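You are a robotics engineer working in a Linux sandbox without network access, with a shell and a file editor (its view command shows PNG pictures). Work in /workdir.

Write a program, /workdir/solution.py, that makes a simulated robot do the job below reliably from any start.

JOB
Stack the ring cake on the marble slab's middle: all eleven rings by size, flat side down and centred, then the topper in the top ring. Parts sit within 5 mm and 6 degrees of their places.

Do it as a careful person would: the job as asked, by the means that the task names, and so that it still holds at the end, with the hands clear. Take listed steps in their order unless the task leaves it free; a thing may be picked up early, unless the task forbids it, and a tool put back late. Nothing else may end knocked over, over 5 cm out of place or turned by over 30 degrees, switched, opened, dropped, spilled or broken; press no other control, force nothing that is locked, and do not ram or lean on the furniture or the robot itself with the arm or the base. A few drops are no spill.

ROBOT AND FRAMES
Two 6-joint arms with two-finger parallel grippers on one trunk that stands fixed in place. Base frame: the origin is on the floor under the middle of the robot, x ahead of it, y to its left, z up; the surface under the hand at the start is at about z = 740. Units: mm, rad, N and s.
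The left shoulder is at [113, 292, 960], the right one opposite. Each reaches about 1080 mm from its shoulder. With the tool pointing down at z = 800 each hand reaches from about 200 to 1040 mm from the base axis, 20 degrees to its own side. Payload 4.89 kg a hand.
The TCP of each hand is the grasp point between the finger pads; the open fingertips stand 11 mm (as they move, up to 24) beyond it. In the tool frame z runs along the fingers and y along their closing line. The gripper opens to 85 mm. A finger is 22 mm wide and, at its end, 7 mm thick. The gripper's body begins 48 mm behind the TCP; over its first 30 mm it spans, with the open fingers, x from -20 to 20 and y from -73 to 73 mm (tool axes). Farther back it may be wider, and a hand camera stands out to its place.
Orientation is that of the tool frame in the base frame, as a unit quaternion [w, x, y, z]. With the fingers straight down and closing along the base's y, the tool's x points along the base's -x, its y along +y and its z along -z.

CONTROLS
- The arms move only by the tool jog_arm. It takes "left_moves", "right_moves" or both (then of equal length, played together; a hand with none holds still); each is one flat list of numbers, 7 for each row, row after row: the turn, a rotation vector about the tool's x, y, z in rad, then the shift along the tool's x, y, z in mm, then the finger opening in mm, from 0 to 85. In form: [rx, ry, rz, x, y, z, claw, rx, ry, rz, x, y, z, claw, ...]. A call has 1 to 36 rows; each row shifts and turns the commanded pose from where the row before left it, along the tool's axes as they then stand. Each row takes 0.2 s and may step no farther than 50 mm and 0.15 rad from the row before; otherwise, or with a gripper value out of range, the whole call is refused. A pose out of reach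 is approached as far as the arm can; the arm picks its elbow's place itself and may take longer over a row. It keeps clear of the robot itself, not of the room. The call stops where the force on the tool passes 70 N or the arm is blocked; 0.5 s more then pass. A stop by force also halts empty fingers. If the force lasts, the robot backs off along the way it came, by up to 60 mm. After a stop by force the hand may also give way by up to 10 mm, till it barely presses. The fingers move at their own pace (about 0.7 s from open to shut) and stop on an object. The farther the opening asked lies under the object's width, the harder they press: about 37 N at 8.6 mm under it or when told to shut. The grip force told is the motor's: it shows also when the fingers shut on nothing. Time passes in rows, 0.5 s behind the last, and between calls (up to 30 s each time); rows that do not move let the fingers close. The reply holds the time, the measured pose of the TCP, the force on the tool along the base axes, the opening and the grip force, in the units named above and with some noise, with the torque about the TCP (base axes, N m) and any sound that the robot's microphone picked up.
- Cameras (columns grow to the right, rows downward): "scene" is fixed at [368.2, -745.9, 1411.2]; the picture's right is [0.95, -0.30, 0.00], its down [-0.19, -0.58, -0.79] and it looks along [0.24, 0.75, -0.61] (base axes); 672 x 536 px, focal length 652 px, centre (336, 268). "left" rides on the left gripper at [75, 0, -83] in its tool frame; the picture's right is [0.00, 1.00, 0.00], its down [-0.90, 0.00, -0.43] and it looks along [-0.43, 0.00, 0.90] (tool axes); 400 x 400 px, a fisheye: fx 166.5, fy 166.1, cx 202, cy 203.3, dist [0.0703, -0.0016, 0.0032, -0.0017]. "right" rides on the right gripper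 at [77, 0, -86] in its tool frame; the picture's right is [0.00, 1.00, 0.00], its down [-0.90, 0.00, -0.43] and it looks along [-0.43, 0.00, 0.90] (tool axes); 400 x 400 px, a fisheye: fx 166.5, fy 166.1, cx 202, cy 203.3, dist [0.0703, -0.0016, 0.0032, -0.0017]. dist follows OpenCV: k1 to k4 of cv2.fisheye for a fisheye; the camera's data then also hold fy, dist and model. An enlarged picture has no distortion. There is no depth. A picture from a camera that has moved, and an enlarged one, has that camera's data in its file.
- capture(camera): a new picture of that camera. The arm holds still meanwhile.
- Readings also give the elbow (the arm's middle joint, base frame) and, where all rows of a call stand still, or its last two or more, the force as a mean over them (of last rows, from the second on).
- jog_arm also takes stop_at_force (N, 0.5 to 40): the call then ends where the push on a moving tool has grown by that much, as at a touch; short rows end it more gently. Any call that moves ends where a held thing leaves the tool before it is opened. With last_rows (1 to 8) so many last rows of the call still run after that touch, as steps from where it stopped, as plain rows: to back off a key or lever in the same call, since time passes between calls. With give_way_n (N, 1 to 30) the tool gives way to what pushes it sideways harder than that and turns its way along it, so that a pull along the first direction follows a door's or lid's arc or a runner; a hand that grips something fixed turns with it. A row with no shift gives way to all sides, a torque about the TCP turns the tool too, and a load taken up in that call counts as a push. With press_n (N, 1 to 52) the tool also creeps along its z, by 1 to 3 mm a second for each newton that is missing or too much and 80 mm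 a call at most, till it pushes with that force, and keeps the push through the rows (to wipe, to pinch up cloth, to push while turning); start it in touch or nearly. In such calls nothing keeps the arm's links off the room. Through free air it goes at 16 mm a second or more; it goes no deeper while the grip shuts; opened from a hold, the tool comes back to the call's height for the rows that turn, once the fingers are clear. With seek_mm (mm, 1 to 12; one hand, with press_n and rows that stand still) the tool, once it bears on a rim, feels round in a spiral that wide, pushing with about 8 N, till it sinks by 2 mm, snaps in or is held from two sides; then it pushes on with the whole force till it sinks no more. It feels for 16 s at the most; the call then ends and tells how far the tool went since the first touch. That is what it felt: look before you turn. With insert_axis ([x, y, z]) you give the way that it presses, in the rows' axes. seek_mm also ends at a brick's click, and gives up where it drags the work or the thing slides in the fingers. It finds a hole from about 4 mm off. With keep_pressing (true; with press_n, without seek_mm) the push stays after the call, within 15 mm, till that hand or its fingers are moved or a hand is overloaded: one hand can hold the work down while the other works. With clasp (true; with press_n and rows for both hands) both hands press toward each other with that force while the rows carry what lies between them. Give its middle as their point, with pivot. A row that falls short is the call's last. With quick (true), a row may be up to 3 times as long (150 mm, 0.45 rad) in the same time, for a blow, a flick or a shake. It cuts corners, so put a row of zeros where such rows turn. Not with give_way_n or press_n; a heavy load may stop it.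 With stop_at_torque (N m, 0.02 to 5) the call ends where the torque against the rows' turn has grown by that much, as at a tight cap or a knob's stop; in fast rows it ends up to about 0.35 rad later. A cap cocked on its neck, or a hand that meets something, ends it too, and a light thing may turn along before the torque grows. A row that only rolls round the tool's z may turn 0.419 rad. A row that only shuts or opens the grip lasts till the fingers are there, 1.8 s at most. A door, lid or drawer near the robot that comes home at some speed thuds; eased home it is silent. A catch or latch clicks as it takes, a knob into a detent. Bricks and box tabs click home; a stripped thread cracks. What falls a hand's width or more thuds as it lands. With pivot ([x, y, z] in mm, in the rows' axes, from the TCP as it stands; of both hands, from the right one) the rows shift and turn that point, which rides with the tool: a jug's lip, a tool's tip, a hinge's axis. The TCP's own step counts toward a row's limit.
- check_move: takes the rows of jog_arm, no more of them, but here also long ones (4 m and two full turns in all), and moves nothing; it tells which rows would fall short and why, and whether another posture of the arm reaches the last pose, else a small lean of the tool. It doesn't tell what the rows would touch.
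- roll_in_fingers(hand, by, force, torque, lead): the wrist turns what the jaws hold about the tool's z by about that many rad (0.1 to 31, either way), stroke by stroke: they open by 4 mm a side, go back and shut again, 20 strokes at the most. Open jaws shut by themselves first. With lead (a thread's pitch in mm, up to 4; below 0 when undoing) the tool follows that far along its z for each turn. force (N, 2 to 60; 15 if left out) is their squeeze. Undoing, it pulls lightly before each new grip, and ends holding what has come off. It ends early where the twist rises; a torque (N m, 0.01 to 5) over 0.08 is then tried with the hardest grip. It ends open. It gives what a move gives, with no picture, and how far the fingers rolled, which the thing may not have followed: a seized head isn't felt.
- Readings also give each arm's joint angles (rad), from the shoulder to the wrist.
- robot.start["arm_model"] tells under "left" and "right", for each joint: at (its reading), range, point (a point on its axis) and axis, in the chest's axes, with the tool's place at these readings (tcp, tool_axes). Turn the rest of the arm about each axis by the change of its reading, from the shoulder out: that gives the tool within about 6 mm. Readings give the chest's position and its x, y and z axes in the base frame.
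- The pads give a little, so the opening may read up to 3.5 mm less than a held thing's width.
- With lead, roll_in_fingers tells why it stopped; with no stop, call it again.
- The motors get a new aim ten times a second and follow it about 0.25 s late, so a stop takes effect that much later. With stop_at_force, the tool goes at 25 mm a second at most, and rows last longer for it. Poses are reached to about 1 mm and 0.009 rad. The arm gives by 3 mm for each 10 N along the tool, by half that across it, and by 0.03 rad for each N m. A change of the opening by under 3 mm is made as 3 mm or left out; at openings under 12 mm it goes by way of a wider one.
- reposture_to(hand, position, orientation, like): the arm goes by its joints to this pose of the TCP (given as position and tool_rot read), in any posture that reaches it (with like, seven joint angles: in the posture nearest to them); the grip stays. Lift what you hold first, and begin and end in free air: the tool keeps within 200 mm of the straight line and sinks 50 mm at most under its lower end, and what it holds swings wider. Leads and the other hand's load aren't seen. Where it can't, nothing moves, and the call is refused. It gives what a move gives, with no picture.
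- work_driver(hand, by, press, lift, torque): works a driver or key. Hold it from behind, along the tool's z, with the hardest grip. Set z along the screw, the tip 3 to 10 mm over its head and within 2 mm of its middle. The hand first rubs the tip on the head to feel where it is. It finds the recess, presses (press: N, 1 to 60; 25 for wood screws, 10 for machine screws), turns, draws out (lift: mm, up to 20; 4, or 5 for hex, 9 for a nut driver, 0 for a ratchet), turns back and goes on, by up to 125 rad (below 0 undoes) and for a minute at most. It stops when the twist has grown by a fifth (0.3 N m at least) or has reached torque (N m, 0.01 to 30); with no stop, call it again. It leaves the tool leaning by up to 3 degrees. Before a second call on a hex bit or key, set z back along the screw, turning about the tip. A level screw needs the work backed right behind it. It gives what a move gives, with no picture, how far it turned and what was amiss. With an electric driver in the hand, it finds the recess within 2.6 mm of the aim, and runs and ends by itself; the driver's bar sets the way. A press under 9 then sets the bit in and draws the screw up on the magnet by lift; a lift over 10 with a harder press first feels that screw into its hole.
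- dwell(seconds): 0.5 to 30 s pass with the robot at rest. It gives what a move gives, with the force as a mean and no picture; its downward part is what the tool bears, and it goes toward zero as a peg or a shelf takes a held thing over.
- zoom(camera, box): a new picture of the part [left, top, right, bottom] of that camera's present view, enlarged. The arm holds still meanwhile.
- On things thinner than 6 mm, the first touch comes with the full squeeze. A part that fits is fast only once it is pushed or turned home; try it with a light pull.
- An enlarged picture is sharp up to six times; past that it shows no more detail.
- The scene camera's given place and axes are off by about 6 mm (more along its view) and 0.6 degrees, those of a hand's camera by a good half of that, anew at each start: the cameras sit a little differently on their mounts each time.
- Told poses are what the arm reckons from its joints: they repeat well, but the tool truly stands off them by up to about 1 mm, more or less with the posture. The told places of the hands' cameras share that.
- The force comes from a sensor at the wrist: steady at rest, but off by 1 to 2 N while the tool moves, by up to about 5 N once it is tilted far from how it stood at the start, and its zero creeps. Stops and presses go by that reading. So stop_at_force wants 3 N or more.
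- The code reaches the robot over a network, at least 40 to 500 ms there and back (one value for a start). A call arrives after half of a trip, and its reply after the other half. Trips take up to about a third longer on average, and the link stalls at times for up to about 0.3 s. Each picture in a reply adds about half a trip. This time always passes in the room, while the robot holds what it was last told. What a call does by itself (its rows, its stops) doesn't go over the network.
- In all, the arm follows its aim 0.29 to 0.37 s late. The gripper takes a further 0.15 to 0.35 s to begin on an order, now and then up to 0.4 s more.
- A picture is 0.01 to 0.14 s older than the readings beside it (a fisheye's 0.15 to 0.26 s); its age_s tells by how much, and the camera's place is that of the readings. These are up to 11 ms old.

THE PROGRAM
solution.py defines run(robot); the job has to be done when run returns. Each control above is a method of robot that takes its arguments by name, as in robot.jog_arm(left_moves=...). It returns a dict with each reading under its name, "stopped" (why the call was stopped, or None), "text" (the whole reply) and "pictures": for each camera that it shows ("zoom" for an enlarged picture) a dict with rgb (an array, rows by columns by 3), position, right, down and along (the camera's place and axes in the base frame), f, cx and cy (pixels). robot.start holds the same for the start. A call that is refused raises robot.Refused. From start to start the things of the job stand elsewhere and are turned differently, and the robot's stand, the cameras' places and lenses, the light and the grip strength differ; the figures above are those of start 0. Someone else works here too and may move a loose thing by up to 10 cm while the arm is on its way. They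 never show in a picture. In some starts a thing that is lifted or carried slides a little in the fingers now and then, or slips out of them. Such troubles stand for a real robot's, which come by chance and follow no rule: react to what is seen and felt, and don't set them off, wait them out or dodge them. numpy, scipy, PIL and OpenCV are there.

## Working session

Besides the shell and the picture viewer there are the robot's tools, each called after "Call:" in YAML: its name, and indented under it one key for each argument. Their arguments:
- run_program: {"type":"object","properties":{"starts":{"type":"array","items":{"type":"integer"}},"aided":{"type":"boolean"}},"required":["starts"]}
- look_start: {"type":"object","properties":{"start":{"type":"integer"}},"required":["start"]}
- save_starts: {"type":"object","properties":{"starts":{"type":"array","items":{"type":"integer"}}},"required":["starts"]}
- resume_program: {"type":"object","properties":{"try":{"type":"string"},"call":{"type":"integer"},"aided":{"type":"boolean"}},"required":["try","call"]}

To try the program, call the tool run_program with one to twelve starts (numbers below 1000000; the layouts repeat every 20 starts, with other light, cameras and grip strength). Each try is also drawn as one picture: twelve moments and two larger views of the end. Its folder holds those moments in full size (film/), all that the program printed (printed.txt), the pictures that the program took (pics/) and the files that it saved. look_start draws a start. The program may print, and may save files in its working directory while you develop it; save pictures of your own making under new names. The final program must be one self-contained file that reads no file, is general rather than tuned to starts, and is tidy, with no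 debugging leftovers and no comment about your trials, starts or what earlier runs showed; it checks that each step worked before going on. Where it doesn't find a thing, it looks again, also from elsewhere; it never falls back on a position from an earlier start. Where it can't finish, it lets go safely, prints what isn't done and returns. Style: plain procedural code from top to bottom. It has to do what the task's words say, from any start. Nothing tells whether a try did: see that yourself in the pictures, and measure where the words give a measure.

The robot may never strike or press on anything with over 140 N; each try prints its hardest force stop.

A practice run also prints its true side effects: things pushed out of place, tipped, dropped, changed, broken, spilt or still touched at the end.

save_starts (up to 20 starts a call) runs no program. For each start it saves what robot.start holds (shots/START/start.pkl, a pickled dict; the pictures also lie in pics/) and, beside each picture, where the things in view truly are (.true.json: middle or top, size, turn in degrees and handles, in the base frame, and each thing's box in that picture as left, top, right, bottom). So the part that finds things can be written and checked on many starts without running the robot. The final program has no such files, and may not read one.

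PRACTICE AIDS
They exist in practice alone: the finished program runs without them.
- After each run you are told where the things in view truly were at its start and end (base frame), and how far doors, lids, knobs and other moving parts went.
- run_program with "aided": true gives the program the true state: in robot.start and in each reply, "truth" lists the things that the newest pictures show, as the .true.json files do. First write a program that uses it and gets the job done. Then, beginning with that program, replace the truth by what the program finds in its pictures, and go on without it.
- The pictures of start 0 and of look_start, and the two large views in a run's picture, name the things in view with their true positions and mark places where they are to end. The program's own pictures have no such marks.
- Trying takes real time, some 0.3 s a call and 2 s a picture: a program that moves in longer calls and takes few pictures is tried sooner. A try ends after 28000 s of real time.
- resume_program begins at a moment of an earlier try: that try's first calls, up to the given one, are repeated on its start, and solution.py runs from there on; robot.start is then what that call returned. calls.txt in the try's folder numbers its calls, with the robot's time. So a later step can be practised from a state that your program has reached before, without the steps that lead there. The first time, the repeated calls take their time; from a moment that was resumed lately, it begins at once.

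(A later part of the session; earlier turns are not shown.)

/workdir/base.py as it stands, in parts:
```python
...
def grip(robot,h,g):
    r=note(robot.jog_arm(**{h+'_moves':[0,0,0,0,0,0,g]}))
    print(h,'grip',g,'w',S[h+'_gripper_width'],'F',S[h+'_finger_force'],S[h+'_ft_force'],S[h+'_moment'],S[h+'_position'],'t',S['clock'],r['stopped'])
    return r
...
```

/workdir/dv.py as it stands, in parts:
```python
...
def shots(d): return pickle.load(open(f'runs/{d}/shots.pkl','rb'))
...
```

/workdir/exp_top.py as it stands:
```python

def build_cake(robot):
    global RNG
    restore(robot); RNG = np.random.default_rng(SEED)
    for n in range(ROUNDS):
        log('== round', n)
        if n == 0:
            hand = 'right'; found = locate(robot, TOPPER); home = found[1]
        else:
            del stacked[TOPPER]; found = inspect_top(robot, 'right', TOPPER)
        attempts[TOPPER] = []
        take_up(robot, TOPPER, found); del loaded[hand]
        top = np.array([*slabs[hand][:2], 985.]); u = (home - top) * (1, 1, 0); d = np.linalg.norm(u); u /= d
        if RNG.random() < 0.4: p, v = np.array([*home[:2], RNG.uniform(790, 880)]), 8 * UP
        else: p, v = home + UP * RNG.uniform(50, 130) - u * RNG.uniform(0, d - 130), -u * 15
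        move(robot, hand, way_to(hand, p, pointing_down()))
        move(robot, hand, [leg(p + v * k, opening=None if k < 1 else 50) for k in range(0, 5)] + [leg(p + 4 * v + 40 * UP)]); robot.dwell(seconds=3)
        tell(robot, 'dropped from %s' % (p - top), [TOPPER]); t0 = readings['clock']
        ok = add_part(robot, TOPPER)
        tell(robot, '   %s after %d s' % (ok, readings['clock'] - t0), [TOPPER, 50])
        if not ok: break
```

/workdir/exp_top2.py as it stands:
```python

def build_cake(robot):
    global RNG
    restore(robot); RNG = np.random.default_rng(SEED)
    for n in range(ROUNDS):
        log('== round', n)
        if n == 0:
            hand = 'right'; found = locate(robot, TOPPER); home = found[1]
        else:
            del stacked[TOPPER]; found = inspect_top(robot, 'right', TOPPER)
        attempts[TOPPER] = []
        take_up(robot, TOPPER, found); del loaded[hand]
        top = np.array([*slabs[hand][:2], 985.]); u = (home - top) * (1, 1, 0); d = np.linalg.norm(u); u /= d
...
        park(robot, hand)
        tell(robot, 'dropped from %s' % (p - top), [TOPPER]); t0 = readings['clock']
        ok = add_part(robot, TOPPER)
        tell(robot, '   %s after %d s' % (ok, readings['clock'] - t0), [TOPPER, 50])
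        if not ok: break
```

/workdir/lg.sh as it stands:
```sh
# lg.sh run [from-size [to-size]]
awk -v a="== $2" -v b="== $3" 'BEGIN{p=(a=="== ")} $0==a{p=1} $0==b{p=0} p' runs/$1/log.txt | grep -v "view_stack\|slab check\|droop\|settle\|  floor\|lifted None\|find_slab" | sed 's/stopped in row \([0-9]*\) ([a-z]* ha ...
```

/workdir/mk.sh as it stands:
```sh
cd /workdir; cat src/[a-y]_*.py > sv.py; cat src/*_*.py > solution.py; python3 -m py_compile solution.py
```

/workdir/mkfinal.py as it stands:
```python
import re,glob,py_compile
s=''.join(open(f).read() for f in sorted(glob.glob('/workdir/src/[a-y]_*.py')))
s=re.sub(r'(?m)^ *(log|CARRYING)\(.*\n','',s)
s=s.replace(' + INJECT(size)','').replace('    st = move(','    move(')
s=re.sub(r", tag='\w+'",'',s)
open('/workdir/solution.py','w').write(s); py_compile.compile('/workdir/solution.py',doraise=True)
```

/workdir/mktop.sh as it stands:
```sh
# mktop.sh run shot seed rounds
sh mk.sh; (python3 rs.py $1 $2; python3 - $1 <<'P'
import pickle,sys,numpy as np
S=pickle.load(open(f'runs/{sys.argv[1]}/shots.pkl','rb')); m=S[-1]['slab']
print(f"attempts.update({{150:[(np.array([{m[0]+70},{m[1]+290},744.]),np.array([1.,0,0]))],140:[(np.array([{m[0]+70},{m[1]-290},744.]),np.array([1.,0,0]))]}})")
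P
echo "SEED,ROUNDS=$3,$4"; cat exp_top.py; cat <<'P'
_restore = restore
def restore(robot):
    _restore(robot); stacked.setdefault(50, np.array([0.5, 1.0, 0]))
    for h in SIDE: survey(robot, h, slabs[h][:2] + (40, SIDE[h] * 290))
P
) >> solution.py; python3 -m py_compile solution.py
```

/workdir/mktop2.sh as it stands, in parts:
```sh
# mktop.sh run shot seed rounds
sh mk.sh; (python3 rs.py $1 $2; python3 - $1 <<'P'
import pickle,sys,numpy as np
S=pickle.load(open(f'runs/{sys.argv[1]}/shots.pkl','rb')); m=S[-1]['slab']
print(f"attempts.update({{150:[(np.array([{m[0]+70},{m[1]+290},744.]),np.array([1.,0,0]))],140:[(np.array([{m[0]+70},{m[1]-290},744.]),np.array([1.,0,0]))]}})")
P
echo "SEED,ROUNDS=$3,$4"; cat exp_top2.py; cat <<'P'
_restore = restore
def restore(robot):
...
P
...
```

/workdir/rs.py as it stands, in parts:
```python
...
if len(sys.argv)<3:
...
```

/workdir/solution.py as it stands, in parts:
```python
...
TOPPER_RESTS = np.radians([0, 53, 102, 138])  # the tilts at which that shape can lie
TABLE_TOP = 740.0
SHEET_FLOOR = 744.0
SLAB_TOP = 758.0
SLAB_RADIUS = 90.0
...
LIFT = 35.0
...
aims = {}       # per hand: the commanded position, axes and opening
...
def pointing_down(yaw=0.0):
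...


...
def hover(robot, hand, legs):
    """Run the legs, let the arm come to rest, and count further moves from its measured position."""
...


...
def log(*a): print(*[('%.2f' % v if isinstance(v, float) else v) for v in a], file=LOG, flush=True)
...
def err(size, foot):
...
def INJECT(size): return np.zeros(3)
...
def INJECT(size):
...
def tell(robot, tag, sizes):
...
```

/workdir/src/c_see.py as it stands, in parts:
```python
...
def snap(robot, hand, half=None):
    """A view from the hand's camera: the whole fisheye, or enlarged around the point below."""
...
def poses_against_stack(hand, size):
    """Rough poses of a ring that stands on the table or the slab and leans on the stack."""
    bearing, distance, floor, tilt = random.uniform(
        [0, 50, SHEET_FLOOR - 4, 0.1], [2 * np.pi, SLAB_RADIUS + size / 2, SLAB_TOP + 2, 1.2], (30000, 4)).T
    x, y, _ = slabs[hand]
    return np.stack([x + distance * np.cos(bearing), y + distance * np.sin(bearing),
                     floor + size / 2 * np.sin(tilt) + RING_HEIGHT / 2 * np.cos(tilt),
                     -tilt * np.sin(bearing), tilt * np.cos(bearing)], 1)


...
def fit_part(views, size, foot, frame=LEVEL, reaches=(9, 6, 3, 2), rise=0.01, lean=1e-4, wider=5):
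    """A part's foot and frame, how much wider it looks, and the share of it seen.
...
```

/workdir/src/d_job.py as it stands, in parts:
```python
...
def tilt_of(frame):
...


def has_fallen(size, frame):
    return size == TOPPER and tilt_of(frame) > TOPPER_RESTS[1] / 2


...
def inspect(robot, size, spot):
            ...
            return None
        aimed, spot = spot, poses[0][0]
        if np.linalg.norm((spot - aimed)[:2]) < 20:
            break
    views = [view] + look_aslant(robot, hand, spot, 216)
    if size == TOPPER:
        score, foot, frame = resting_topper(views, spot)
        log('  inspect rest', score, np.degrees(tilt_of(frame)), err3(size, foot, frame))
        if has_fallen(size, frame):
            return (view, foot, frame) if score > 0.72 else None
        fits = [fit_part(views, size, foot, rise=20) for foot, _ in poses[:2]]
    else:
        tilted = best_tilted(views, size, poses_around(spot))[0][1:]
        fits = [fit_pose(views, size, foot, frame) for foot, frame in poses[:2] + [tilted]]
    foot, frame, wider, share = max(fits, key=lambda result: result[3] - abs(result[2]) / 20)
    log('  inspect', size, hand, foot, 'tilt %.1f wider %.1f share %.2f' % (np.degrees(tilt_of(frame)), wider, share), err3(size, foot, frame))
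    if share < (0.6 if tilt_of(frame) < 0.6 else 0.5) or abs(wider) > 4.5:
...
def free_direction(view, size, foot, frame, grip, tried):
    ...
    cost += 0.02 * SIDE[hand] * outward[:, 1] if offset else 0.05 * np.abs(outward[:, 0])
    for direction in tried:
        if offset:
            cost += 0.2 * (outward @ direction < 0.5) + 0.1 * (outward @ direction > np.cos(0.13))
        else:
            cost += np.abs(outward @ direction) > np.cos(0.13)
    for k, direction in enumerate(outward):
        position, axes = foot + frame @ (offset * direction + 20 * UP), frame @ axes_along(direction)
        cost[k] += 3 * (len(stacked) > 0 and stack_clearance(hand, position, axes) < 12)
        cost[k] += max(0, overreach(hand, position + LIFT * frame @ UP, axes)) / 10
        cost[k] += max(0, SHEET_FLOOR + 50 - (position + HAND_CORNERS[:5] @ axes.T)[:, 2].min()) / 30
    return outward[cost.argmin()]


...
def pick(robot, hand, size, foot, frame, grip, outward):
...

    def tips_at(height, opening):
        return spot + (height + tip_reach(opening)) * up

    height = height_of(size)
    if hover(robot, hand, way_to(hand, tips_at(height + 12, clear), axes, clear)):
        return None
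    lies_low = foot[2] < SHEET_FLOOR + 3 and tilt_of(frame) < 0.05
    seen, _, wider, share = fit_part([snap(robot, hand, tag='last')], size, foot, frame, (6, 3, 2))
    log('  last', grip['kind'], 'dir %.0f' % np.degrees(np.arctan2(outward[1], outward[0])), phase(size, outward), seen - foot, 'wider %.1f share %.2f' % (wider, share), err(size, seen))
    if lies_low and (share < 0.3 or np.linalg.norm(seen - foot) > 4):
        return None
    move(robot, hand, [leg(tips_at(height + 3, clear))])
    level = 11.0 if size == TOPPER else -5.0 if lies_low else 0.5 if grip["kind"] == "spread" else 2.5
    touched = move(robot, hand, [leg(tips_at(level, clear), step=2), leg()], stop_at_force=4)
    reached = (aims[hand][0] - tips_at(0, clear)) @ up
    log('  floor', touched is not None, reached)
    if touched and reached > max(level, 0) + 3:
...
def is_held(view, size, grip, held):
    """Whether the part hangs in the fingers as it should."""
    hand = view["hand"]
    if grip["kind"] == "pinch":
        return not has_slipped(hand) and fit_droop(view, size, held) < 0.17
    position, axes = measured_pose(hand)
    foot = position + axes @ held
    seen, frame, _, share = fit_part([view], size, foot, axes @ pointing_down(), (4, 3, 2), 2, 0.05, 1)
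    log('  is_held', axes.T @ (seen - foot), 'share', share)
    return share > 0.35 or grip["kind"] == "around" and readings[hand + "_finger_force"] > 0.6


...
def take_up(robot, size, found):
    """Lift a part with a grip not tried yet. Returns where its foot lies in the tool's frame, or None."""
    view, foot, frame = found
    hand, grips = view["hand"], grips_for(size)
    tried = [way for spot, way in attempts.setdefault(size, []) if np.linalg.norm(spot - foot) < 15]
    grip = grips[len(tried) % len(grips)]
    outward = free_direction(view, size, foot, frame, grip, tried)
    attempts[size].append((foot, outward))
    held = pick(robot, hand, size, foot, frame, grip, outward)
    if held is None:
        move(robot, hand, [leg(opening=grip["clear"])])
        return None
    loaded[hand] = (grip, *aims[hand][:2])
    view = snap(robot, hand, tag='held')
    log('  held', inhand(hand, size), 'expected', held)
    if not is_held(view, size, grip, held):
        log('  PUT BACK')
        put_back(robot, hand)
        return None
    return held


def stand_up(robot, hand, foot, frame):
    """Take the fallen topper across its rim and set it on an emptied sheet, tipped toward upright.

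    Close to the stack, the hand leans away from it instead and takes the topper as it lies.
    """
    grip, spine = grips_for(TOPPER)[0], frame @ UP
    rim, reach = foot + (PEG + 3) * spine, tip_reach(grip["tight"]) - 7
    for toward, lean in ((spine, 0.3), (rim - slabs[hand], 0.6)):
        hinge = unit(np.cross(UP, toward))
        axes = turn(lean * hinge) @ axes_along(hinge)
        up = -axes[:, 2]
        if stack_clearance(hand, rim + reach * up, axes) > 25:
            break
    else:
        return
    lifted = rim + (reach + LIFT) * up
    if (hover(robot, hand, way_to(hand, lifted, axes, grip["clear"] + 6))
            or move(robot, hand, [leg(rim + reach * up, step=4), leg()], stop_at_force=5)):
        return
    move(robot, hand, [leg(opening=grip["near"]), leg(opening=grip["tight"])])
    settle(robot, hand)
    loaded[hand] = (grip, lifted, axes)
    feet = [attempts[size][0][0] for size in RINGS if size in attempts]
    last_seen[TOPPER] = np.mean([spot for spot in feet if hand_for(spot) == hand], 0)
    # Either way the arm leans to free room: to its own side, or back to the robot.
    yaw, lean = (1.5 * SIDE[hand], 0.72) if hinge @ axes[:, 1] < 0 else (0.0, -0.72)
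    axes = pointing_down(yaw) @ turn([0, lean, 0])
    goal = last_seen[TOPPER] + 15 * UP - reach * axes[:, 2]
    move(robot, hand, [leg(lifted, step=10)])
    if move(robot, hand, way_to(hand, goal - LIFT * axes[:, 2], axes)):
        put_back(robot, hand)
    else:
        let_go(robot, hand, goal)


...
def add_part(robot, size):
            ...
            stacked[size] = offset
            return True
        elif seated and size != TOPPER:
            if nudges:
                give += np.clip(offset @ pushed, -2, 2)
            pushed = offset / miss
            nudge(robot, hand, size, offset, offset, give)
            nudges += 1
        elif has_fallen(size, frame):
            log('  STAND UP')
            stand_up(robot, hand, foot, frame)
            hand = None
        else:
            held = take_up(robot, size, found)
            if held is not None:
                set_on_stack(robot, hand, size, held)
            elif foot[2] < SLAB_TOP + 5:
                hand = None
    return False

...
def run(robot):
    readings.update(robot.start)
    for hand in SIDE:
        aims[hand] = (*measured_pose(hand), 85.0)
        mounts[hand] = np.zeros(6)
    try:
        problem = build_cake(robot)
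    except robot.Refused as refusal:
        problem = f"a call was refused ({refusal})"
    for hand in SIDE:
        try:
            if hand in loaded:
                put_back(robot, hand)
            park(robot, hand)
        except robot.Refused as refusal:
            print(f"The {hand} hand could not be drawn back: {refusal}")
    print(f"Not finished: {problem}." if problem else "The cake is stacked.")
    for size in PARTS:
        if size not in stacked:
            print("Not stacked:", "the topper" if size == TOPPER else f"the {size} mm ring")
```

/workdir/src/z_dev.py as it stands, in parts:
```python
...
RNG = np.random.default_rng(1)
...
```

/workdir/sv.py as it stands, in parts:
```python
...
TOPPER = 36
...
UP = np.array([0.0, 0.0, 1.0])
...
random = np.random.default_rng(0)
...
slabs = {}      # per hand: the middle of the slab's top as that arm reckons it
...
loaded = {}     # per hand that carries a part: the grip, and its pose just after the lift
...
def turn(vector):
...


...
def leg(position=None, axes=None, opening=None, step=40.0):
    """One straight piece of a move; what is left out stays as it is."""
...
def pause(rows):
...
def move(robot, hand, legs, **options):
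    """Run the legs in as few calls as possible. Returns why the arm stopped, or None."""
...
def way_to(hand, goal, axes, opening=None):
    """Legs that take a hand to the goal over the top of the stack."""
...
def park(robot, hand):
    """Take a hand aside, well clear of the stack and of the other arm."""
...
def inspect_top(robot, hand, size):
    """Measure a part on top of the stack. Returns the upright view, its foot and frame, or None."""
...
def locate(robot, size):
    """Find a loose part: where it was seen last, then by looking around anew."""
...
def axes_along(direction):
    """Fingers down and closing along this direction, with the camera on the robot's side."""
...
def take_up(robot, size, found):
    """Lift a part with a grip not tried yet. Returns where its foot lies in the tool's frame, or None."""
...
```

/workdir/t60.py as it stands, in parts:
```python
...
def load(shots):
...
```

Call:
resume_program:
  try: "092_start222"
  call: 367
  aided: true

```text
start 222: the program ran to its end; ended at 1746 s after 524 calls; force stops 0; side effects: none; picture: runs/106_start222/film.png
truly, at the start (base frame, mm): marble cake slab middle [599.0, -29.0, 749.0], turned -95.0 degrees; cake ring middle [742.0, 319.0, 752.0], turned 90.0 degrees; cake ring middle [748.0, -371.0, 752.0], turned 130.0 degrees; cake ring middle [619.0, 188.0, 752.0], turned 170.0 degrees; cake ring middle [618.0, -231.0, 752.0], turned -150.0 degrees; cake ring middle [764.0, -221.0, 752.0], turned -110.0 degrees; cake ring middle [767.0, 169.0, 752.0], turned -70.0 degrees; cake ring middle [613.0, -405.0, 752.0], turned -30.0 degrees; cake ring middle [597.0, 366.0, 752.0], turned -110.0 degrees; cake ring middle [742.0, 319.0, 752.0], turned 50.0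 degrees; cake ring middle [748.0, -371.0, 752.0], turned 90.0 degrees; cake ring middle [619.0, 188.0, 752.0], turned 130.0 degrees; chocolate topper middle [563.0, -321.0, 765.0], turned 90.0 degrees; grey baking sheet middle [684.0, 258.0, 744.0], turned -90.0 degrees; black baking sheet middle [688.0, -305.0, 744.0], turned -90.0 degrees
truly, at the end (base frame, mm): marble cake slab middle [599.0, -29.0, 749.0], turned -95.0 degrees; cake ring middle [599.0, -30.0, 766.0], turned 91.0 degrees; cake ring middle [597.0, -29.0, 782.0], turned 130.0 degrees; cake ring middle [599.0, -28.0, 798.0], turned 171.0 degrees; cake ring middle [599.0, -29.0, 814.0], turned -150.0 degrees; cake ring middle [598.0, -28.0, 830.0], turned -110.0 degrees; cake ring middle [600.0, -29.0, 846.0], turned -70.0 degrees; cake ring middle [599.0, -28.0, 862.0], turned -30.0 degrees; cake ring middle [600.0, -28.0, 878.0], turned -110.0 degrees; cake ring middle [600.0, -28.0, 894.0], turned 50.0 degrees; cake ring middle [599.0, -29.0, 910.0], turned 93.0 degrees; cake ring middle [600.0, -26.0, 926.0], turned 131.0 degrees; chocolate topper middle [599.0, -27.0, 943.0], turned 134.0 degrees; grey baking sheet middle [684.0, 258.0, 744.0], turned -90.0 degrees; black baking sheet middle [688.0, -305.0, 744.0], turned -90.0 degrees
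dropped from [ -36.3 -292.9 -168.1] 36 [ -36. -292.   16.] y90 t0
   True after 57 s 36 [  0.   2. 194.] y89 t0; 50 [  1.   2. 177.] y131 t0
dropped from [ -36.5 -293.  -141. ] 36 [ -36. -292.   16.] y81 t0
   True after 89 s 36 [  0.   2. 194.] y79 t0; 50 [  0.   2. 177.] y131 t0
dropped from [ -36.2 -292.9 -190. ] 36 [ -36. -292.   16.] y82 t0
   True after 83 s 36 [  1.   2. 194.] y82 t0; 50 [  0.   2. 177.] y131 t0
dropped from [ -33.3 -268.4 -146. ] 36 [ -25. -285.   12.] y-38 t102
   True after 149 s 36 [  1.   2. 194.] y170 t0; 50 [  0.   2. 177.] y131 t0
dropped from [ -23.4 -189.1 -157.2] 36 [  59. -250.   14.] y-173 t53
   True after 127 s 36 [  0.   2. 194.] y127 t0; 50 [  0.   2. 177.] y131 t0
dropped from [ -32.3 -262.2 -159.7] 36 [ -23. -301.   12.] y-157 t102
   True after 159 s 36 [  1.   2. 194.] y-135 t0; 50 [  0.   2. 177.] y131 t0
dropped from [ -20.6 -165.8 -119.7] 36 [ -25. -246.   12.] y168 t102
   True after 156 s 36 [  0.   2. 194.] y134 t0; 50 [  1.   3. 177.] y131 t0
The cake is stacked.
```

```bash
cd /workdir && python3 - <<'E'
import pickle,re
S=pickle.load(open('runs/092_start210/shots.pkl','rb'))
k=[i for i,s in enumerate(S) if len(s['stacked'])==11][0]-1
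calls=[l.split() for l in open('runs/092_start210/calls.txt') if l.split()[-1] in('zoom','capture')]
print(k,S[k]['tag'],calls[k])
s=open('exp_top.py').read()
a=s.index("        if RNG.random() < 0.4"); b=s.index("        tell(robot, 'dropped")
s=s[:a]+'''        a = [-1.3, 3.1, 1.9, -0.3, -2.3, 0.9][n]; u = np.array([np.cos(a), np.sin(a), 0]); h = np.cross(UP, u)
        axes = turn(0.65 * h) @ axes_along(h); p = slabs[hand] + 112 * u + 8 * UP - 13 * axes[:, 2]
        move(robot, hand, way_to(hand, p - 60 * axes[:, 2], axes) + [leg(p, step=10), leg(), leg(opening=50)] + pause(4) + [leg(p - 80 * axes[:, 2], step=10)]); robot.dwell(seconds=3)
        park(robot, hand)
'''+s[b:]
open('exp_top2.py','w').write(s)
E
sed 's/exp_top.py/exp_top2.py/' mktop.sh > mktop2.sh
```

```text
138 look_at/shifted_rings ['377', '798.2', 's', 'zoom']
```

```bash
cd /workdir && sh mktop2.sh 092_start210 138 2 6
```

```text
(no output)
```

Call:
resume_program:
  try: "092_start210"
  call: 377
  aided: true

```text
start 210: the program crashed; ended at 842 s after 20 calls; force stops 0; side effects: none; picture: runs/107_start210/film.png
truly, at the start (base frame, mm): marble cake slab middle [733.0, 70.0, 749.0], turned -93.0 degrees; cake ring middle [837.0, 442.0, 752.0], turned 92.0 degrees; cake ring middle [848.0, -271.0, 752.0], turned 130.0 degrees; cake ring middle [719.0, 307.0, 752.0], turned 172.0 degrees; cake ring middle [718.0, -131.0, 752.0], turned -150.0 degrees; cake ring middle [864.0, -121.0, 752.0], turned -110.0 degrees; cake ring middle [883.0, 279.0, 752.0], turned 27.0 degrees; cake ring middle [713.0, -305.0, 752.0], turned -30.0 degrees; cake ring middle [690.0, 466.0, 752.0], turned 12.0 degrees; cake ring middle [837.0, 442.0, 752.0], turned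 52.0 degrees; cake ring middle [848.0, -271.0, 752.0], turned 90.0 degrees; cake ring middle [719.0, 307.0, 752.0], turned 132.0 degrees; chocolate topper middle [663.0, -221.0, 765.0], turned 90.0 degrees; grey baking sheet middle [782.0, 379.0, 744.0], turned -88.0 degrees; black baking sheet middle [788.0, -205.0, 744.0], turned -90.0 degrees
truly, at the end (base frame, mm): marble cake slab middle [733.0, 70.0, 749.0], turned -93.0 degrees; cake ring middle [734.0, 70.0, 766.0], turned 92.0 degrees; cake ring middle [733.0, 71.0, 782.0], turned 131.0 degrees; cake ring middle [734.0, 71.0, 798.0], turned 172.0 degrees; cake ring middle [733.0, 71.0, 814.0], turned -150.0 degrees; cake ring middle [731.0, 70.0, 830.0], turned -110.0 degrees; cake ring middle [735.0, 70.0, 846.0], turned 26.0 degrees; cake ring middle [731.0, 71.0, 862.0], turned -30.0 degrees; cake ring middle [735.0, 70.0, 878.0], turned 12.0 degrees; cake ring middle [734.0, 70.0, 894.0], turned 52.0 degrees; cake ring middle [731.0, 70.0, 910.0], turned 89.0 degrees; cake ring middle [734.0, 70.0, 926.0], turned 134.0 degrees; chocolate topper middle [663.0, -221.0, 765.0], turned 90.0 degrees; black baking sheet middle [788.0, -205.0, 744.0], turned -90.0 degrees; grey baking sheet middle [782.0, 379.0, 744.0], turned -88.0 degrees; white prep bowl middle [804.0, -647.0, 758.0], turned 90.0 degrees
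Traceback (most recent call last):
  File "solution.py", line 1205, in run
    _run2(robot)
    ~~~~~^^^^^^^
  File "solution.py", line 1168, in run
    try: _run(Spy(robot))
         ~~~~^^^^^^^^^^^^
  File "solution.py", line 1110, in run
    problem = build_cake(robot)
  File "solution.py", line 1251, in build_cake
    take_up(robot, TOPPER, found); del loaded[hand]
                                       ~~~~~~^^^^^^
KeyError: 'right'
```

```bash
cd /workdir && sh lg.sh 107_start210 | tail -4; python3 - <<'E'
s=open('exp_top2.py').read()
s=s.replace("        take_up(robot, TOPPER, found); del loaded[hand]\n","        while take_up(robot, TOPPER, found) is None: found = locate(robot, TOPPER) if n == 0 else inspect_top(robot, 'right', TOPPER)\n        del loaded[hand]\n")
open('exp_top2.py','w').write(s)
E
sh mktop2.sh 092_start210 138 2 6
```

```text
 inspect 36 right [ 662.1 -221.7 742.3] tilt 0.0 wider -0.3 share 0.83 err [-0.9 -0.7 -1.2] tt 0
 last around dir 90 ph 0 [1. 0.7 0. ] wider -0.4 share 0.74 err [ 0.1 -0. ]
 lifted LEFT1 w35.7 F4.2
clock 842.40 pictures 6
```

Call:
resume_program:
  try: "092_start210"
  call: 377
  aided: true

```text
start 210: the program ran to its end; ended at 1640 s after 355 calls; force stops 0; side effects: cake ring10 on the floor; picture: runs/108_start210/film.png
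truly, at the start (base frame, mm): marble cake slab middle [733.0, 70.0, 749.0], turned -93.0 degrees; cake ring middle [837.0, 442.0, 752.0], turned 92.0 degrees; cake ring middle [848.0, -271.0, 752.0], turned 130.0 degrees; cake ring middle [719.0, 307.0, 752.0], turned 172.0 degrees; cake ring middle [718.0, -131.0, 752.0], turned -150.0 degrees; cake ring middle [864.0, -121.0, 752.0], turned -110.0 degrees; cake ring middle [883.0, 279.0, 752.0], turned 27.0 degrees; cake ring middle [713.0, -305.0, 752.0], turned -30.0 degrees; cake ring middle [690.0, 466.0, 752.0], turned 12.0 degrees; cake ring middle [837.0, 442.0, 752.0], turned 52.0 degrees; cake ring middle [848.0, -271.0, 752.0], turned 90.0 degrees; cake ring middle [719.0, 307.0, 752.0], turned 132.0 degrees; chocolate topper middle [663.0, -221.0, 765.0], turned 90.0 degrees; grey baking sheet middle [782.0, 379.0, 744.0], turned -88.0 degrees; black baking sheet middle [788.0, -205.0, 744.0], turned -90.0 degrees
truly, at the end (base frame, mm): marble cake slab middle [733.0, 70.0, 749.0], turned -93.0 degrees; cake ring middle [734.0, 70.0, 766.0], turned 92.0 degrees; cake ring middle [733.0, 71.0, 782.0], turned 131.0 degrees; cake ring middle [734.0, 72.0, 798.0], turned 173.0 degrees; cake ring middle [731.0, 77.0, 814.0], turned -150.0 degrees; cake ring middle [729.0, 77.0, 830.0], turned -110.0 degrees; cake ring middle [733.0, 76.0, 846.0], turned 27.0 degrees; cake ring middle [731.0, 79.0, 862.0], turned -31.0 degrees; cake ring middle [736.0, 77.0, 878.0], turned 11.0 degrees; cake ring middle [736.0, 75.0, 894.0], turned 51.0 degrees; cake ring middle [744.0, 72.0, 910.0], turned 74.0 degrees; chocolate topper middle [747.0, 72.0, 924.0], turned 6.0 degrees; grey baking sheet middle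 [782.0, 379.0, 744.0], turned -88.0 degrees; black baking sheet middle [788.0, -205.0, 744.0], turned -90.0 degrees
dropped from [  32.1 -115.5 -208.7] 36 [  28. -106.   12.] y9 t0
   False after 771 s 36 [ 14.   2. 175.] y6 t39; 50 [-1210.  -419.  -741.] y39 t180
The cake is stacked.
Not stacked: the topper
```

```bash
cd /workdir; sh lg.sh 108_start210 | cut -c1-140 | sed -n 4,40p; python3 - <<'E'
import pickle,numpy as np
S=pickle.load(open('/workdir/runs/108_start210/shots.pkl','rb'))
last=None;n=0
for i,s in enumerate(S):
    t=s['truth']
    if 50 in t and 36 in t:
        k=(tuple(t[50]['centre']),tuple(t[36]['centre']),tuple(t[120]['centre']))
        if k!=last and n<16: print(i,s['tag'],s['hand'],np.round(s['pose'][0]),k); n+=1
        last=k
E
```

```text
 last around dir -85 ph 5 [1.2 1.1 0. ] wider -0.0 share 0.74 err [0.4 0.4]
 held true [-1.8 -0.4 13.9] tilt 0 
 is_held [-0.2 0.6 -0.5] share 0.68
 inspect: nothing at [ 660. -220. 744.]
 inspect rest 0.93 0.45 err [-0.8 -1.8 3.2] tt 0
 inspect 36 right [760.3 -37.5 740. ] tilt 0.0 wider -1.2 share 0.81 err [-0.7 -1.5 0.5] tt 0
 last around dir 160 ph -6 [ 0.1 -0.6 0. ] wider -1.1 share 0.77 err [-0.6 -2.2]
 inspect rest 0.93 0.44 err [-0.3 -1.2 2.6] tt 0
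 inspect 36 right [760.7 -37.3 739.8] tilt 0.0 wider -1.1 share 0.80 err [-0.3 -1.3 0.3] tt 0
 last around dir 160 ph -6 [-0.1 -1.4 0. ] wider -1.5 share 0.69 err [-0.4 -2.8]
 inspect rest 0.93 0.51 err [-0.8 -1.7 3.4] tt 0
 inspect 36 right [760.4 -37.5 740.4] tilt 0.0 wider -1.1 share 0.79 err [-0.6 -1.5 0.9] tt 0
 last around dir 160 ph -6 [-0.1 -0. 0. ] wider -0.7 share 0.75 err [-0.7 -1.5]
 inspect rest 0.93 0.22 err [-0.7 -1.1 2. ] tt 0
 inspect 36 right [760.6 -37.4 740.1] tilt 0.0 wider -1.0 share 0.80 err [-0.4 -1.4 0.6] tt 0
 last around dir 90 ph -9 [1.1 0.1 0. ] wider 0.5 share 0.62 err [ 0.7 -1.2]
 inspect rest 0.94 0.52 err [-0.8 -1.2 3.3] tt 0
 inspect 36 right [760.5 -37.2 739.3] tilt 0.0 wider -1.0 share 0.82 err [-0.5 -1.2 -0.2] tt 0
 last around dir 80 ph 4 [0.3 0. 0. ] wider -0.7 share 0.72 err [-0.2 -1.2]
 inspect rest 0.93 0.28 err [-0.4 -1.2 2.5] tt 0
 inspect 36 right [760.5 -37.4 739.6] tilt 0.0 wider -1.2 share 0.78 err [-0.5 -1.4 0.1] tt 0
 last around dir 100 ph 1 [0.9 0.8 0. ] wider -0.1 share 0.73 err [ 0.4 -0.6]
 inspect rest 0.93 0.47 err [-0.7 -1.8 2.6] tt 0
 inspect 36 right [760.8 -37.5 739.8] tilt 0.0 wider -0.9 share 0.79 err [-0.2 -1.5 0.3] tt 0
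 last around dir 110 ph 11 [0.8 0.7 0. ] wider 0.3 share 0.83 err [ 0.5 -0.8]
 inspect rest 0.94 0.43 err [-0.5 -1.3 2.4] tt 0
 inspect 36 right [760.5 -37.3 739.7] tilt 0.0 wider -1.1 share 0.87 err [-0.5 -1.3 0.2] tt 0
 last around dir 70 ph -6 [0.2 0.4 0. ] wider -1.1 share 0.57 err [-0.3 -0.9]
 inspect rest 0.93 0.45 err [-0.4 -1.6 2. ] tt 0
 inspect 36 right [760.5 -37.1 739. ] tilt 0.0 wider -0.9 share 0.76 err [-0.5 -1.1 -0.5] tt 0
 last around dir 120 ph -2 [1.4 0.9 0. ] wider 0.9 share 0.82 err [ 0.9 -0.3]
 inspect rest 0.94 0.85 err [-0.4 -1.1 2.3] tt 0
 inspect 36 right [760.7 -37.2 739.8] tilt 0.0 wider -1.0 share 0.80 err [-0.3 -1.2 0.3] tt 0
 last around dir 60 ph 6 [-0.1 0.4 0. ] wider -0.9 share 0.57 err [-0.4 -0.8]
 inspect rest 0.93 0.22 err [-0.5 -1.6 2.6] tt 0
 inspect 36 right [760.6 -37.6 739.9] tilt 0.0 wider -1.1 share 0.81 err [-0.4 -1.6 0.4] tt 0
 last around dir -50 ph 8 [0.8 1.2 0. ] wider 0.8 share 0.81 err [ 0.4 -0.3]
0 look_at/survey left [780. 284. 992.] ((734.0, 70.0, 926.0), (663.0, -221.0, 765.0), (733.0, 71.0, 814.0))
6 held right [ 662. -222.  813.] ((734.0, 70.0, 926.0), (664.0, -222.0, 799.0), (733.0, 71.0, 814.0))
7 look_at/inspect right [ 737. -220.  875.] ((734.0, 70.0, 926.0), (761.0, -36.0, 761.0), (733.0, 71.0, 814.0))
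25 look_at/inspect right [ 766. -113.  872.] ((735.0, 69.0, 926.0), (761.0, -36.0, 761.0), (733.0, 71.0, 814.0))
29 look_at/inspect right [ 766. -112.  871.] ((-533.0, -376.0, 22.0), (761.0, -36.0, 761.0), (731.0, 74.0, 814.0))
30 look_at/look_aslant right [ 818. -101.  870.] ((-477.0, -349.0, 8.0), (761.0, -36.0, 761.0), (731.0, 74.0, 814.0))
33 look_at/inspect right [ 766. -112.  870.] ((-477.0, -349.0, 8.0), (761.0, -36.0, 761.0), (731.0, 76.0, 814.0))
45 look_at/inspect right [ 766. -112.  871.] ((-477.0, -349.0, 8.0), (761.0, -36.0, 761.0), (731.0, 77.0, 814.0))
69 held right [760. -37. 809.] ((-477.0, -349.0, 8.0), (759.0, -36.0, 795.0), (731.0, 77.0, 814.0))
70 over right [732.  71. 986.] ((-477.0, -349.0, 8.0), (731.0, 72.0, 972.0), (731.0, 77.0, 814.0))
71 look_at/view_stack right [ 736.   -6. 1087.] ((-477.0, -349.0, 8.0), (745.0, 71.0, 924.0), (731.0, 77.0, 814.0))
75 held right [742.  70. 975.] ((-477.0, -349.0, 8.0), (743.0, 70.0, 957.0), (731.0, 77.0, 814.0))
76 over right [732.  72. 989.] ((-477.0, -349.0, 8.0), (733.0, 71.0, 971.0), (731.0, 77.0, 814.0))
77 look_at/view_stack right [ 737.   -6. 1087.] ((-477.0, -349.0, 8.0), (746.0, 70.0, 924.0), (731.0, 77.0, 814.0))
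81 look_at/view_stack right [ 736.   -6. 1087.] ((-477.0, -349.0, 8.0), (747.0, 71.0, 924.0), (731.0, 77.0, 814.0))
85 look_at/view_stack right [ 736.   -5. 1086.] ((-477.0, -349.0, 8.0), (747.0, 72.0, 924.0), (731.0, 77.0, 814.0))
```

View /workdir/runs/108_start210/film.png

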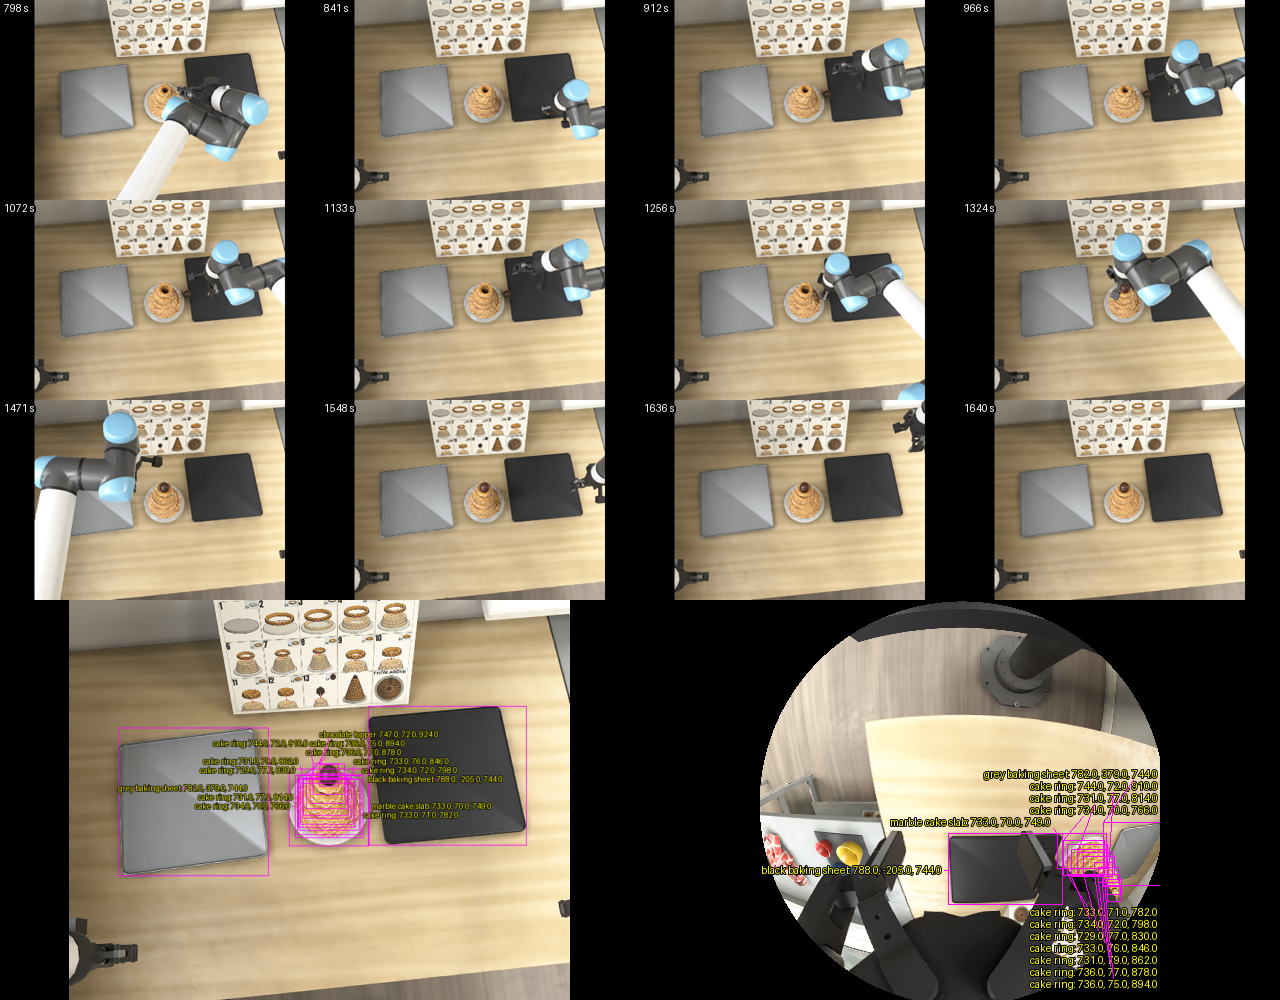

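```bash
cd /workdir && grep "floor\|FAILED" runs/108_start210/log.txt | head -12 | cut -c1-150; python3 - <<'E'
import json,glob
f=sorted(glob.glob('/workdir/shots/10/pics/*scene*.true.json'))[0]
T=json.load(open(f)); T=T if isinstance(T,list) else T['things']
print([(t['name'],t['size'],t['foot_top_z']) for t in T if 'sheet' in t['name']])
E
```

```text
  floor False 11.00
  floor True 18.40
  floor True 18.26
  floor True 17.86
  floor True 34.48
  floor True 21.64
  floor True 22.62
  floor True 22.04
  floor True 18.75
  floor True 21.87
  floor True 18.80
  floor True 20.01
[('black baking sheet', [320.0, 310.0, 9.0], [740.0, 749.0]), ('grey baking sheet', [320.0, 310.0, 9.0], [740.0, 749.0])]
```

```bash
cd /workdir && python3 - <<'E'
p='src/d_job.py'; s=open(p).read()
s=s.replace("cost[k] += 3 * (len(stacked) > 0 and","cost[k] += 30 * (len(stacked) > 0 and")
s=s.replace('''def stand_up(robot, hand, foot, frame):
    """Take the fallen topper across its rim and set it on an emptied sheet, tipped toward upright.

    Close to the stack, the hand leans away from it instead and takes the topper as it lies.
    """''','''def rescue_topper(robot, hand, foot, frame):
    """Take a dropped topper across its rim and set it on an emptied sheet, tipped toward upright.

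    Close to the stack, the hand leans away from it instead and takes the topper as it lies.
    """''')
s=s.replace('''    for toward, lean in ((spine, 0.3), (rim - slabs[hand], 0.6)):
''','''    for toward, lean in [(spine, 0.3)] * has_fallen(frame) + [(rim - slabs[hand], 0.6)]:
''')
s=s.replace('''def has_fallen(size, frame):
    return size == TOPPER and tilt_of(frame) > TOPPER_RESTS[1] / 2
''','''def has_fallen(frame):
    """Whether the topper lies on its side or its head."""
    return bool(tilt_of(frame) > TOPPER_RESTS[1] / 2)
''')
s=s.replace("        if has_fallen(size, frame):","        if has_fallen(frame):")
s=s.replace('''        elif has_fallen(size, frame):
            log('  STAND UP')
            stand_up(robot, hand, foot, frame)
''','''        elif size == TOPPER and (has_fallen(frame) or 60 < miss < 150):
            log('  STAND UP')
            rescue_topper(robot, hand, foot, frame)
''')
s=s.replace('''    if (hover(robot, hand, way_to(hand, lifted, axes, grip["clear"] + 6))
            or move(robot, hand, [leg(rim + reach * up, step=4), leg()], stop_at_force=5)):
        return
''','''    if (hover(robot, hand, way_to(hand, lifted, axes, grip["clear"] + 6))
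            or move(robot, hand, [leg(rim + reach * up, step=4), leg()], stop_at_force=5)):
        move(robot, hand, [leg(aims[hand][0] + LIFT * up)])
        return
''')
open(p,'w').write(s)
E
python3 mkfinal.py && wc solution.py && (python3 -m pyflakes solution.py 2>&1 | head) ; python3 - <<'E'
import ast,re
src=open('/workdir/solution.py').read(); T=ast.parse(src)
for f in ast.walk(T):
    if isinstance(f,ast.FunctionDef):
        st={n.id for n in ast.walk(f) if isinstance(n,ast.Name) and isinstance(n.ctx,ast.Store)}|{a.arg for a in f.args.args}
        ld={n.id for n in ast.walk(f) if isinstance(n,ast.Name) and isinstance(n.ctx,ast.Load)}
        if st-ld-{'_'}: print('unused in',f.name,st-ld-{'_'})
for n in T.body:
    names=[n.name] if isinstance(n,ast.FunctionDef) else [m.id for t in getattr(n,'targets',[]) for m in ast.walk(t) if isinstance(m,ast.Name)]
    for m in names:
        if len(re.findall(r'\b'+m+r'\b',src))<2: print('unused global',m)
print([(i+1,len(l)) for i,l in enumerate(src.split('\n')) if len(l)>104])
print(re.findall(r'.*(?:\blog\(|tag=|INJECT|CARRY|truth|open\().*',src))
E
```

```text
 1096  6770 49783 solution.py
python3.13: No module named pyflakes
unused in pick {'wider'}
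unused in is_held {'frame', 'seen'}
unused global run
[(354, 108), (958, 106)]
['    view["light"] = np.log(total)']
```

```bash
cd /workdir && python3 - <<'E'
p='src/d_job.py'; s=open(p).read()
s=s.replace("seen, _, wider, share = fit_part([snap(robot, hand, tag='last')]","seen, _, _, share = fit_part([snap(robot, hand, tag='last')]")
s=s.replace("seen - foot, 'wider %.1f share %.2f' % (wider, share), err(size, seen))","seen - foot, 'share %.2f' % share, err(size, seen))")
s=s.replace("""    seen, frame, _, share = fit_part([view], size, foot, axes @ pointing_down(), (4, 3, 2), 2, 0.05, 1)
    log('  is_held', axes.T @ (seen - foot), 'share', share)
""","""    *_, share = fit_part([view], size, foot, axes @ pointing_down(), (4, 3, 2), 2, 0.05, 1)
    log('  is_held share', share)
""")
s=s.replace('''    if move(robot, hand, way_to(hand, goal - LIFT''','''    if move(robot, hand, way_to(hand, goal - LIFT''')
s=s.replace('''        problem = f"a call was refused ({refusal})"
''','''        problem = f"a call was refused ({refusal})"
    except ValueError as error:
        problem = f"a picture could not be measured ({error})"
''')
s=s.replace('''"""Lift a part with a grip not tried yet. Returns where its foot lies in the tool's frame, or None."""''','''"""Lift a part with an untried grip. Returns its foot in the tool's frame, or None."""''')
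open(p,'w').write(s)
p='src/c_see.py'; s=open(p).read()
s=s.replace('''        [0, 50, SHEET_FLOOR - 4, 0.1], [2 * np.pi, SLAB_RADIUS + size / 2, SLAB_TOP + 2, 1.2], (30000, 4)).T''','''        [0, 50, TABLE_TOP, 0.1], [2 * np.pi, SLAB_RADIUS + size / 2, SLAB_TOP + 2, 1.2], (30000, 4)).T''')
open(p,'w').write(s)
E
python3 mkfinal.py && cp solution.py final_v1.py && sed -n '/^def rescue_topper/,$p' solution.py
```

```text
def rescue_topper(robot, hand, foot, frame):
    """Take a dropped topper across its rim and set it on an emptied sheet, tipped toward upright.

    Close to the stack, the hand leans away from it instead and takes the topper as it lies.
    """
    grip, spine = grips_for(TOPPER)[0], frame @ UP
    rim, reach = foot + (PEG + 3) * spine, tip_reach(grip["tight"]) - 7
    for toward, lean in [(spine, 0.3)] * has_fallen(frame) + [(rim - slabs[hand], 0.6)]:
        hinge = unit(np.cross(UP, toward))
        axes = turn(lean * hinge) @ axes_along(hinge)
        up = -axes[:, 2]
        if stack_clearance(hand, rim + reach * up, axes) > 25:
            break
    else:
        return
    lifted = rim + (reach + LIFT) * up
    if (hover(robot, hand, way_to(hand, lifted, axes, grip["clear"] + 6))
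            or move(robot, hand, [leg(rim + reach * up, step=4), leg()], stop_at_force=5)):
        move(robot, hand, [leg(aims[hand][0] + LIFT * up)])
        return
    move(robot, hand, [leg(opening=grip["near"]), leg(opening=grip["tight"])])
    settle(robot, hand)
    loaded[hand] = (grip, lifted, axes)
    feet = [attempts[size][0][0] for size in RINGS if size in attempts]
    last_seen[TOPPER] = np.mean([spot for spot in feet if hand_for(spot) == hand], 0)
    # Either way the arm leans to free room: to its own side, or back to the robot.
    yaw, lean = (1.5 * SIDE[hand], 0.72) if hinge @ axes[:, 1] < 0 else (0.0, -0.72)
    axes = pointing_down(yaw) @ turn([0, lean, 0])
    goal = last_seen[TOPPER] + 15 * UP - reach * axes[:, 2]
    move(robot, hand, [leg(lifted, step=10)])
    if move(robot, hand, way_to(hand, goal - LIFT * axes[:, 2], axes)):
        put_back(robot, hand)
    else:
        let_go(robot, hand, goal)


def set_on_stack(robot, hand, size, held):
    grip = loaded[hand][0]
    goal = carry(robot, hand, size, grip, held)
    if goal is not None:
        let_go(robot, hand, goal + 3.5 * UP)
    elif has_slipped(hand):
        move(robot, hand, [leg(opening=grip["clear"])])
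        del loaded[hand]
    else:
        put_back(robot, hand)


def add_part(robot, size):
    """Put one part on the stack, trying again whenever a step fails. Returns whether it sits there."""
    hand, pushed = None, None
    repairs, nudges, give = 0, 0, 0.012 * size
    for _ in range(24):
        on_place = hand and inspect_top(robot, hand, size)
        found = on_place or locate(robot, size)
        if not found:
            return False
        view, foot, frame = found
        hand, last_seen[size] = view["hand"], foot
        offset = (foot - place_of(hand, size)) * (1, 1, 0)
        miss = np.linalg.norm(offset)
        seated = miss < 25 and lies_flat(hand, size, foot, frame)
        if seated and repairs < 4 and straighten(robot, hand, offset):
            repairs += 1
        elif seated and on_place and miss < (2.8 if nudges < 4 and size != TOPPER else 4):
            stacked[size] = offset
            return True
        elif seated and size != TOPPER:
            if nudges:
                give += np.clip(offset @ pushed, -2, 2)
            pushed = offset / miss
            nudge(robot, hand, size, offset, offset, give)
            nudges += 1
        elif size == TOPPER and (has_fallen(frame) or 60 < miss < 150):
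            rescue_topper(robot, hand, foot, frame)
            hand = None
        else:
            held = take_up(robot, size, found)
            if held is not None:
                set_on_stack(robot, hand, size, held)
            elif foot[2] < SLAB_TOP + 5:
                hand = None
    return False


def build_cake(robot):
    """Stack all parts. Returns what went wrong, or None."""
    for hand in ("right", "left"):
        if not calibrate(robot, hand):
            return "the marble slab was not found"
        survey(robot, hand, slabs[hand][:2] + (40, SIDE[hand] * 290))
    for size in PARTS:
        if not add_part(robot, size):
            return "a part could not be found or seated"
    shifted = shifted_rings(robot, "right", RINGS, 5)
    if shifted:
        return f"the rings of {', '.join(map(str, shifted))} mm seem to sit off centre"
    return None


def run(robot):
    readings.update(robot.start)
    for hand in SIDE:
        aims[hand] = (*measured_pose(hand), 85.0)
        mounts[hand] = np.zeros(6)
    try:
        problem = build_cake(robot)
    except robot.Refused as refusal:
        problem = f"a call was refused ({refusal})"
    except ValueError as error:
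        problem = f"a picture could not be measured ({error})"
    for hand in SIDE:
        try:
            if hand in loaded:
                put_back(robot, hand)
            park(robot, hand)
        except robot.Refused as refusal:
            print(f"The {hand} hand could not be drawn back: {refusal}")
    print(f"Not finished: {problem}." if problem else "The cake is stacked.")
    for size in PARTS:
        if size not in stacked:
            print("Not stacked:", "the topper" if size == TOPPER else f"the {size} mm ring")
```

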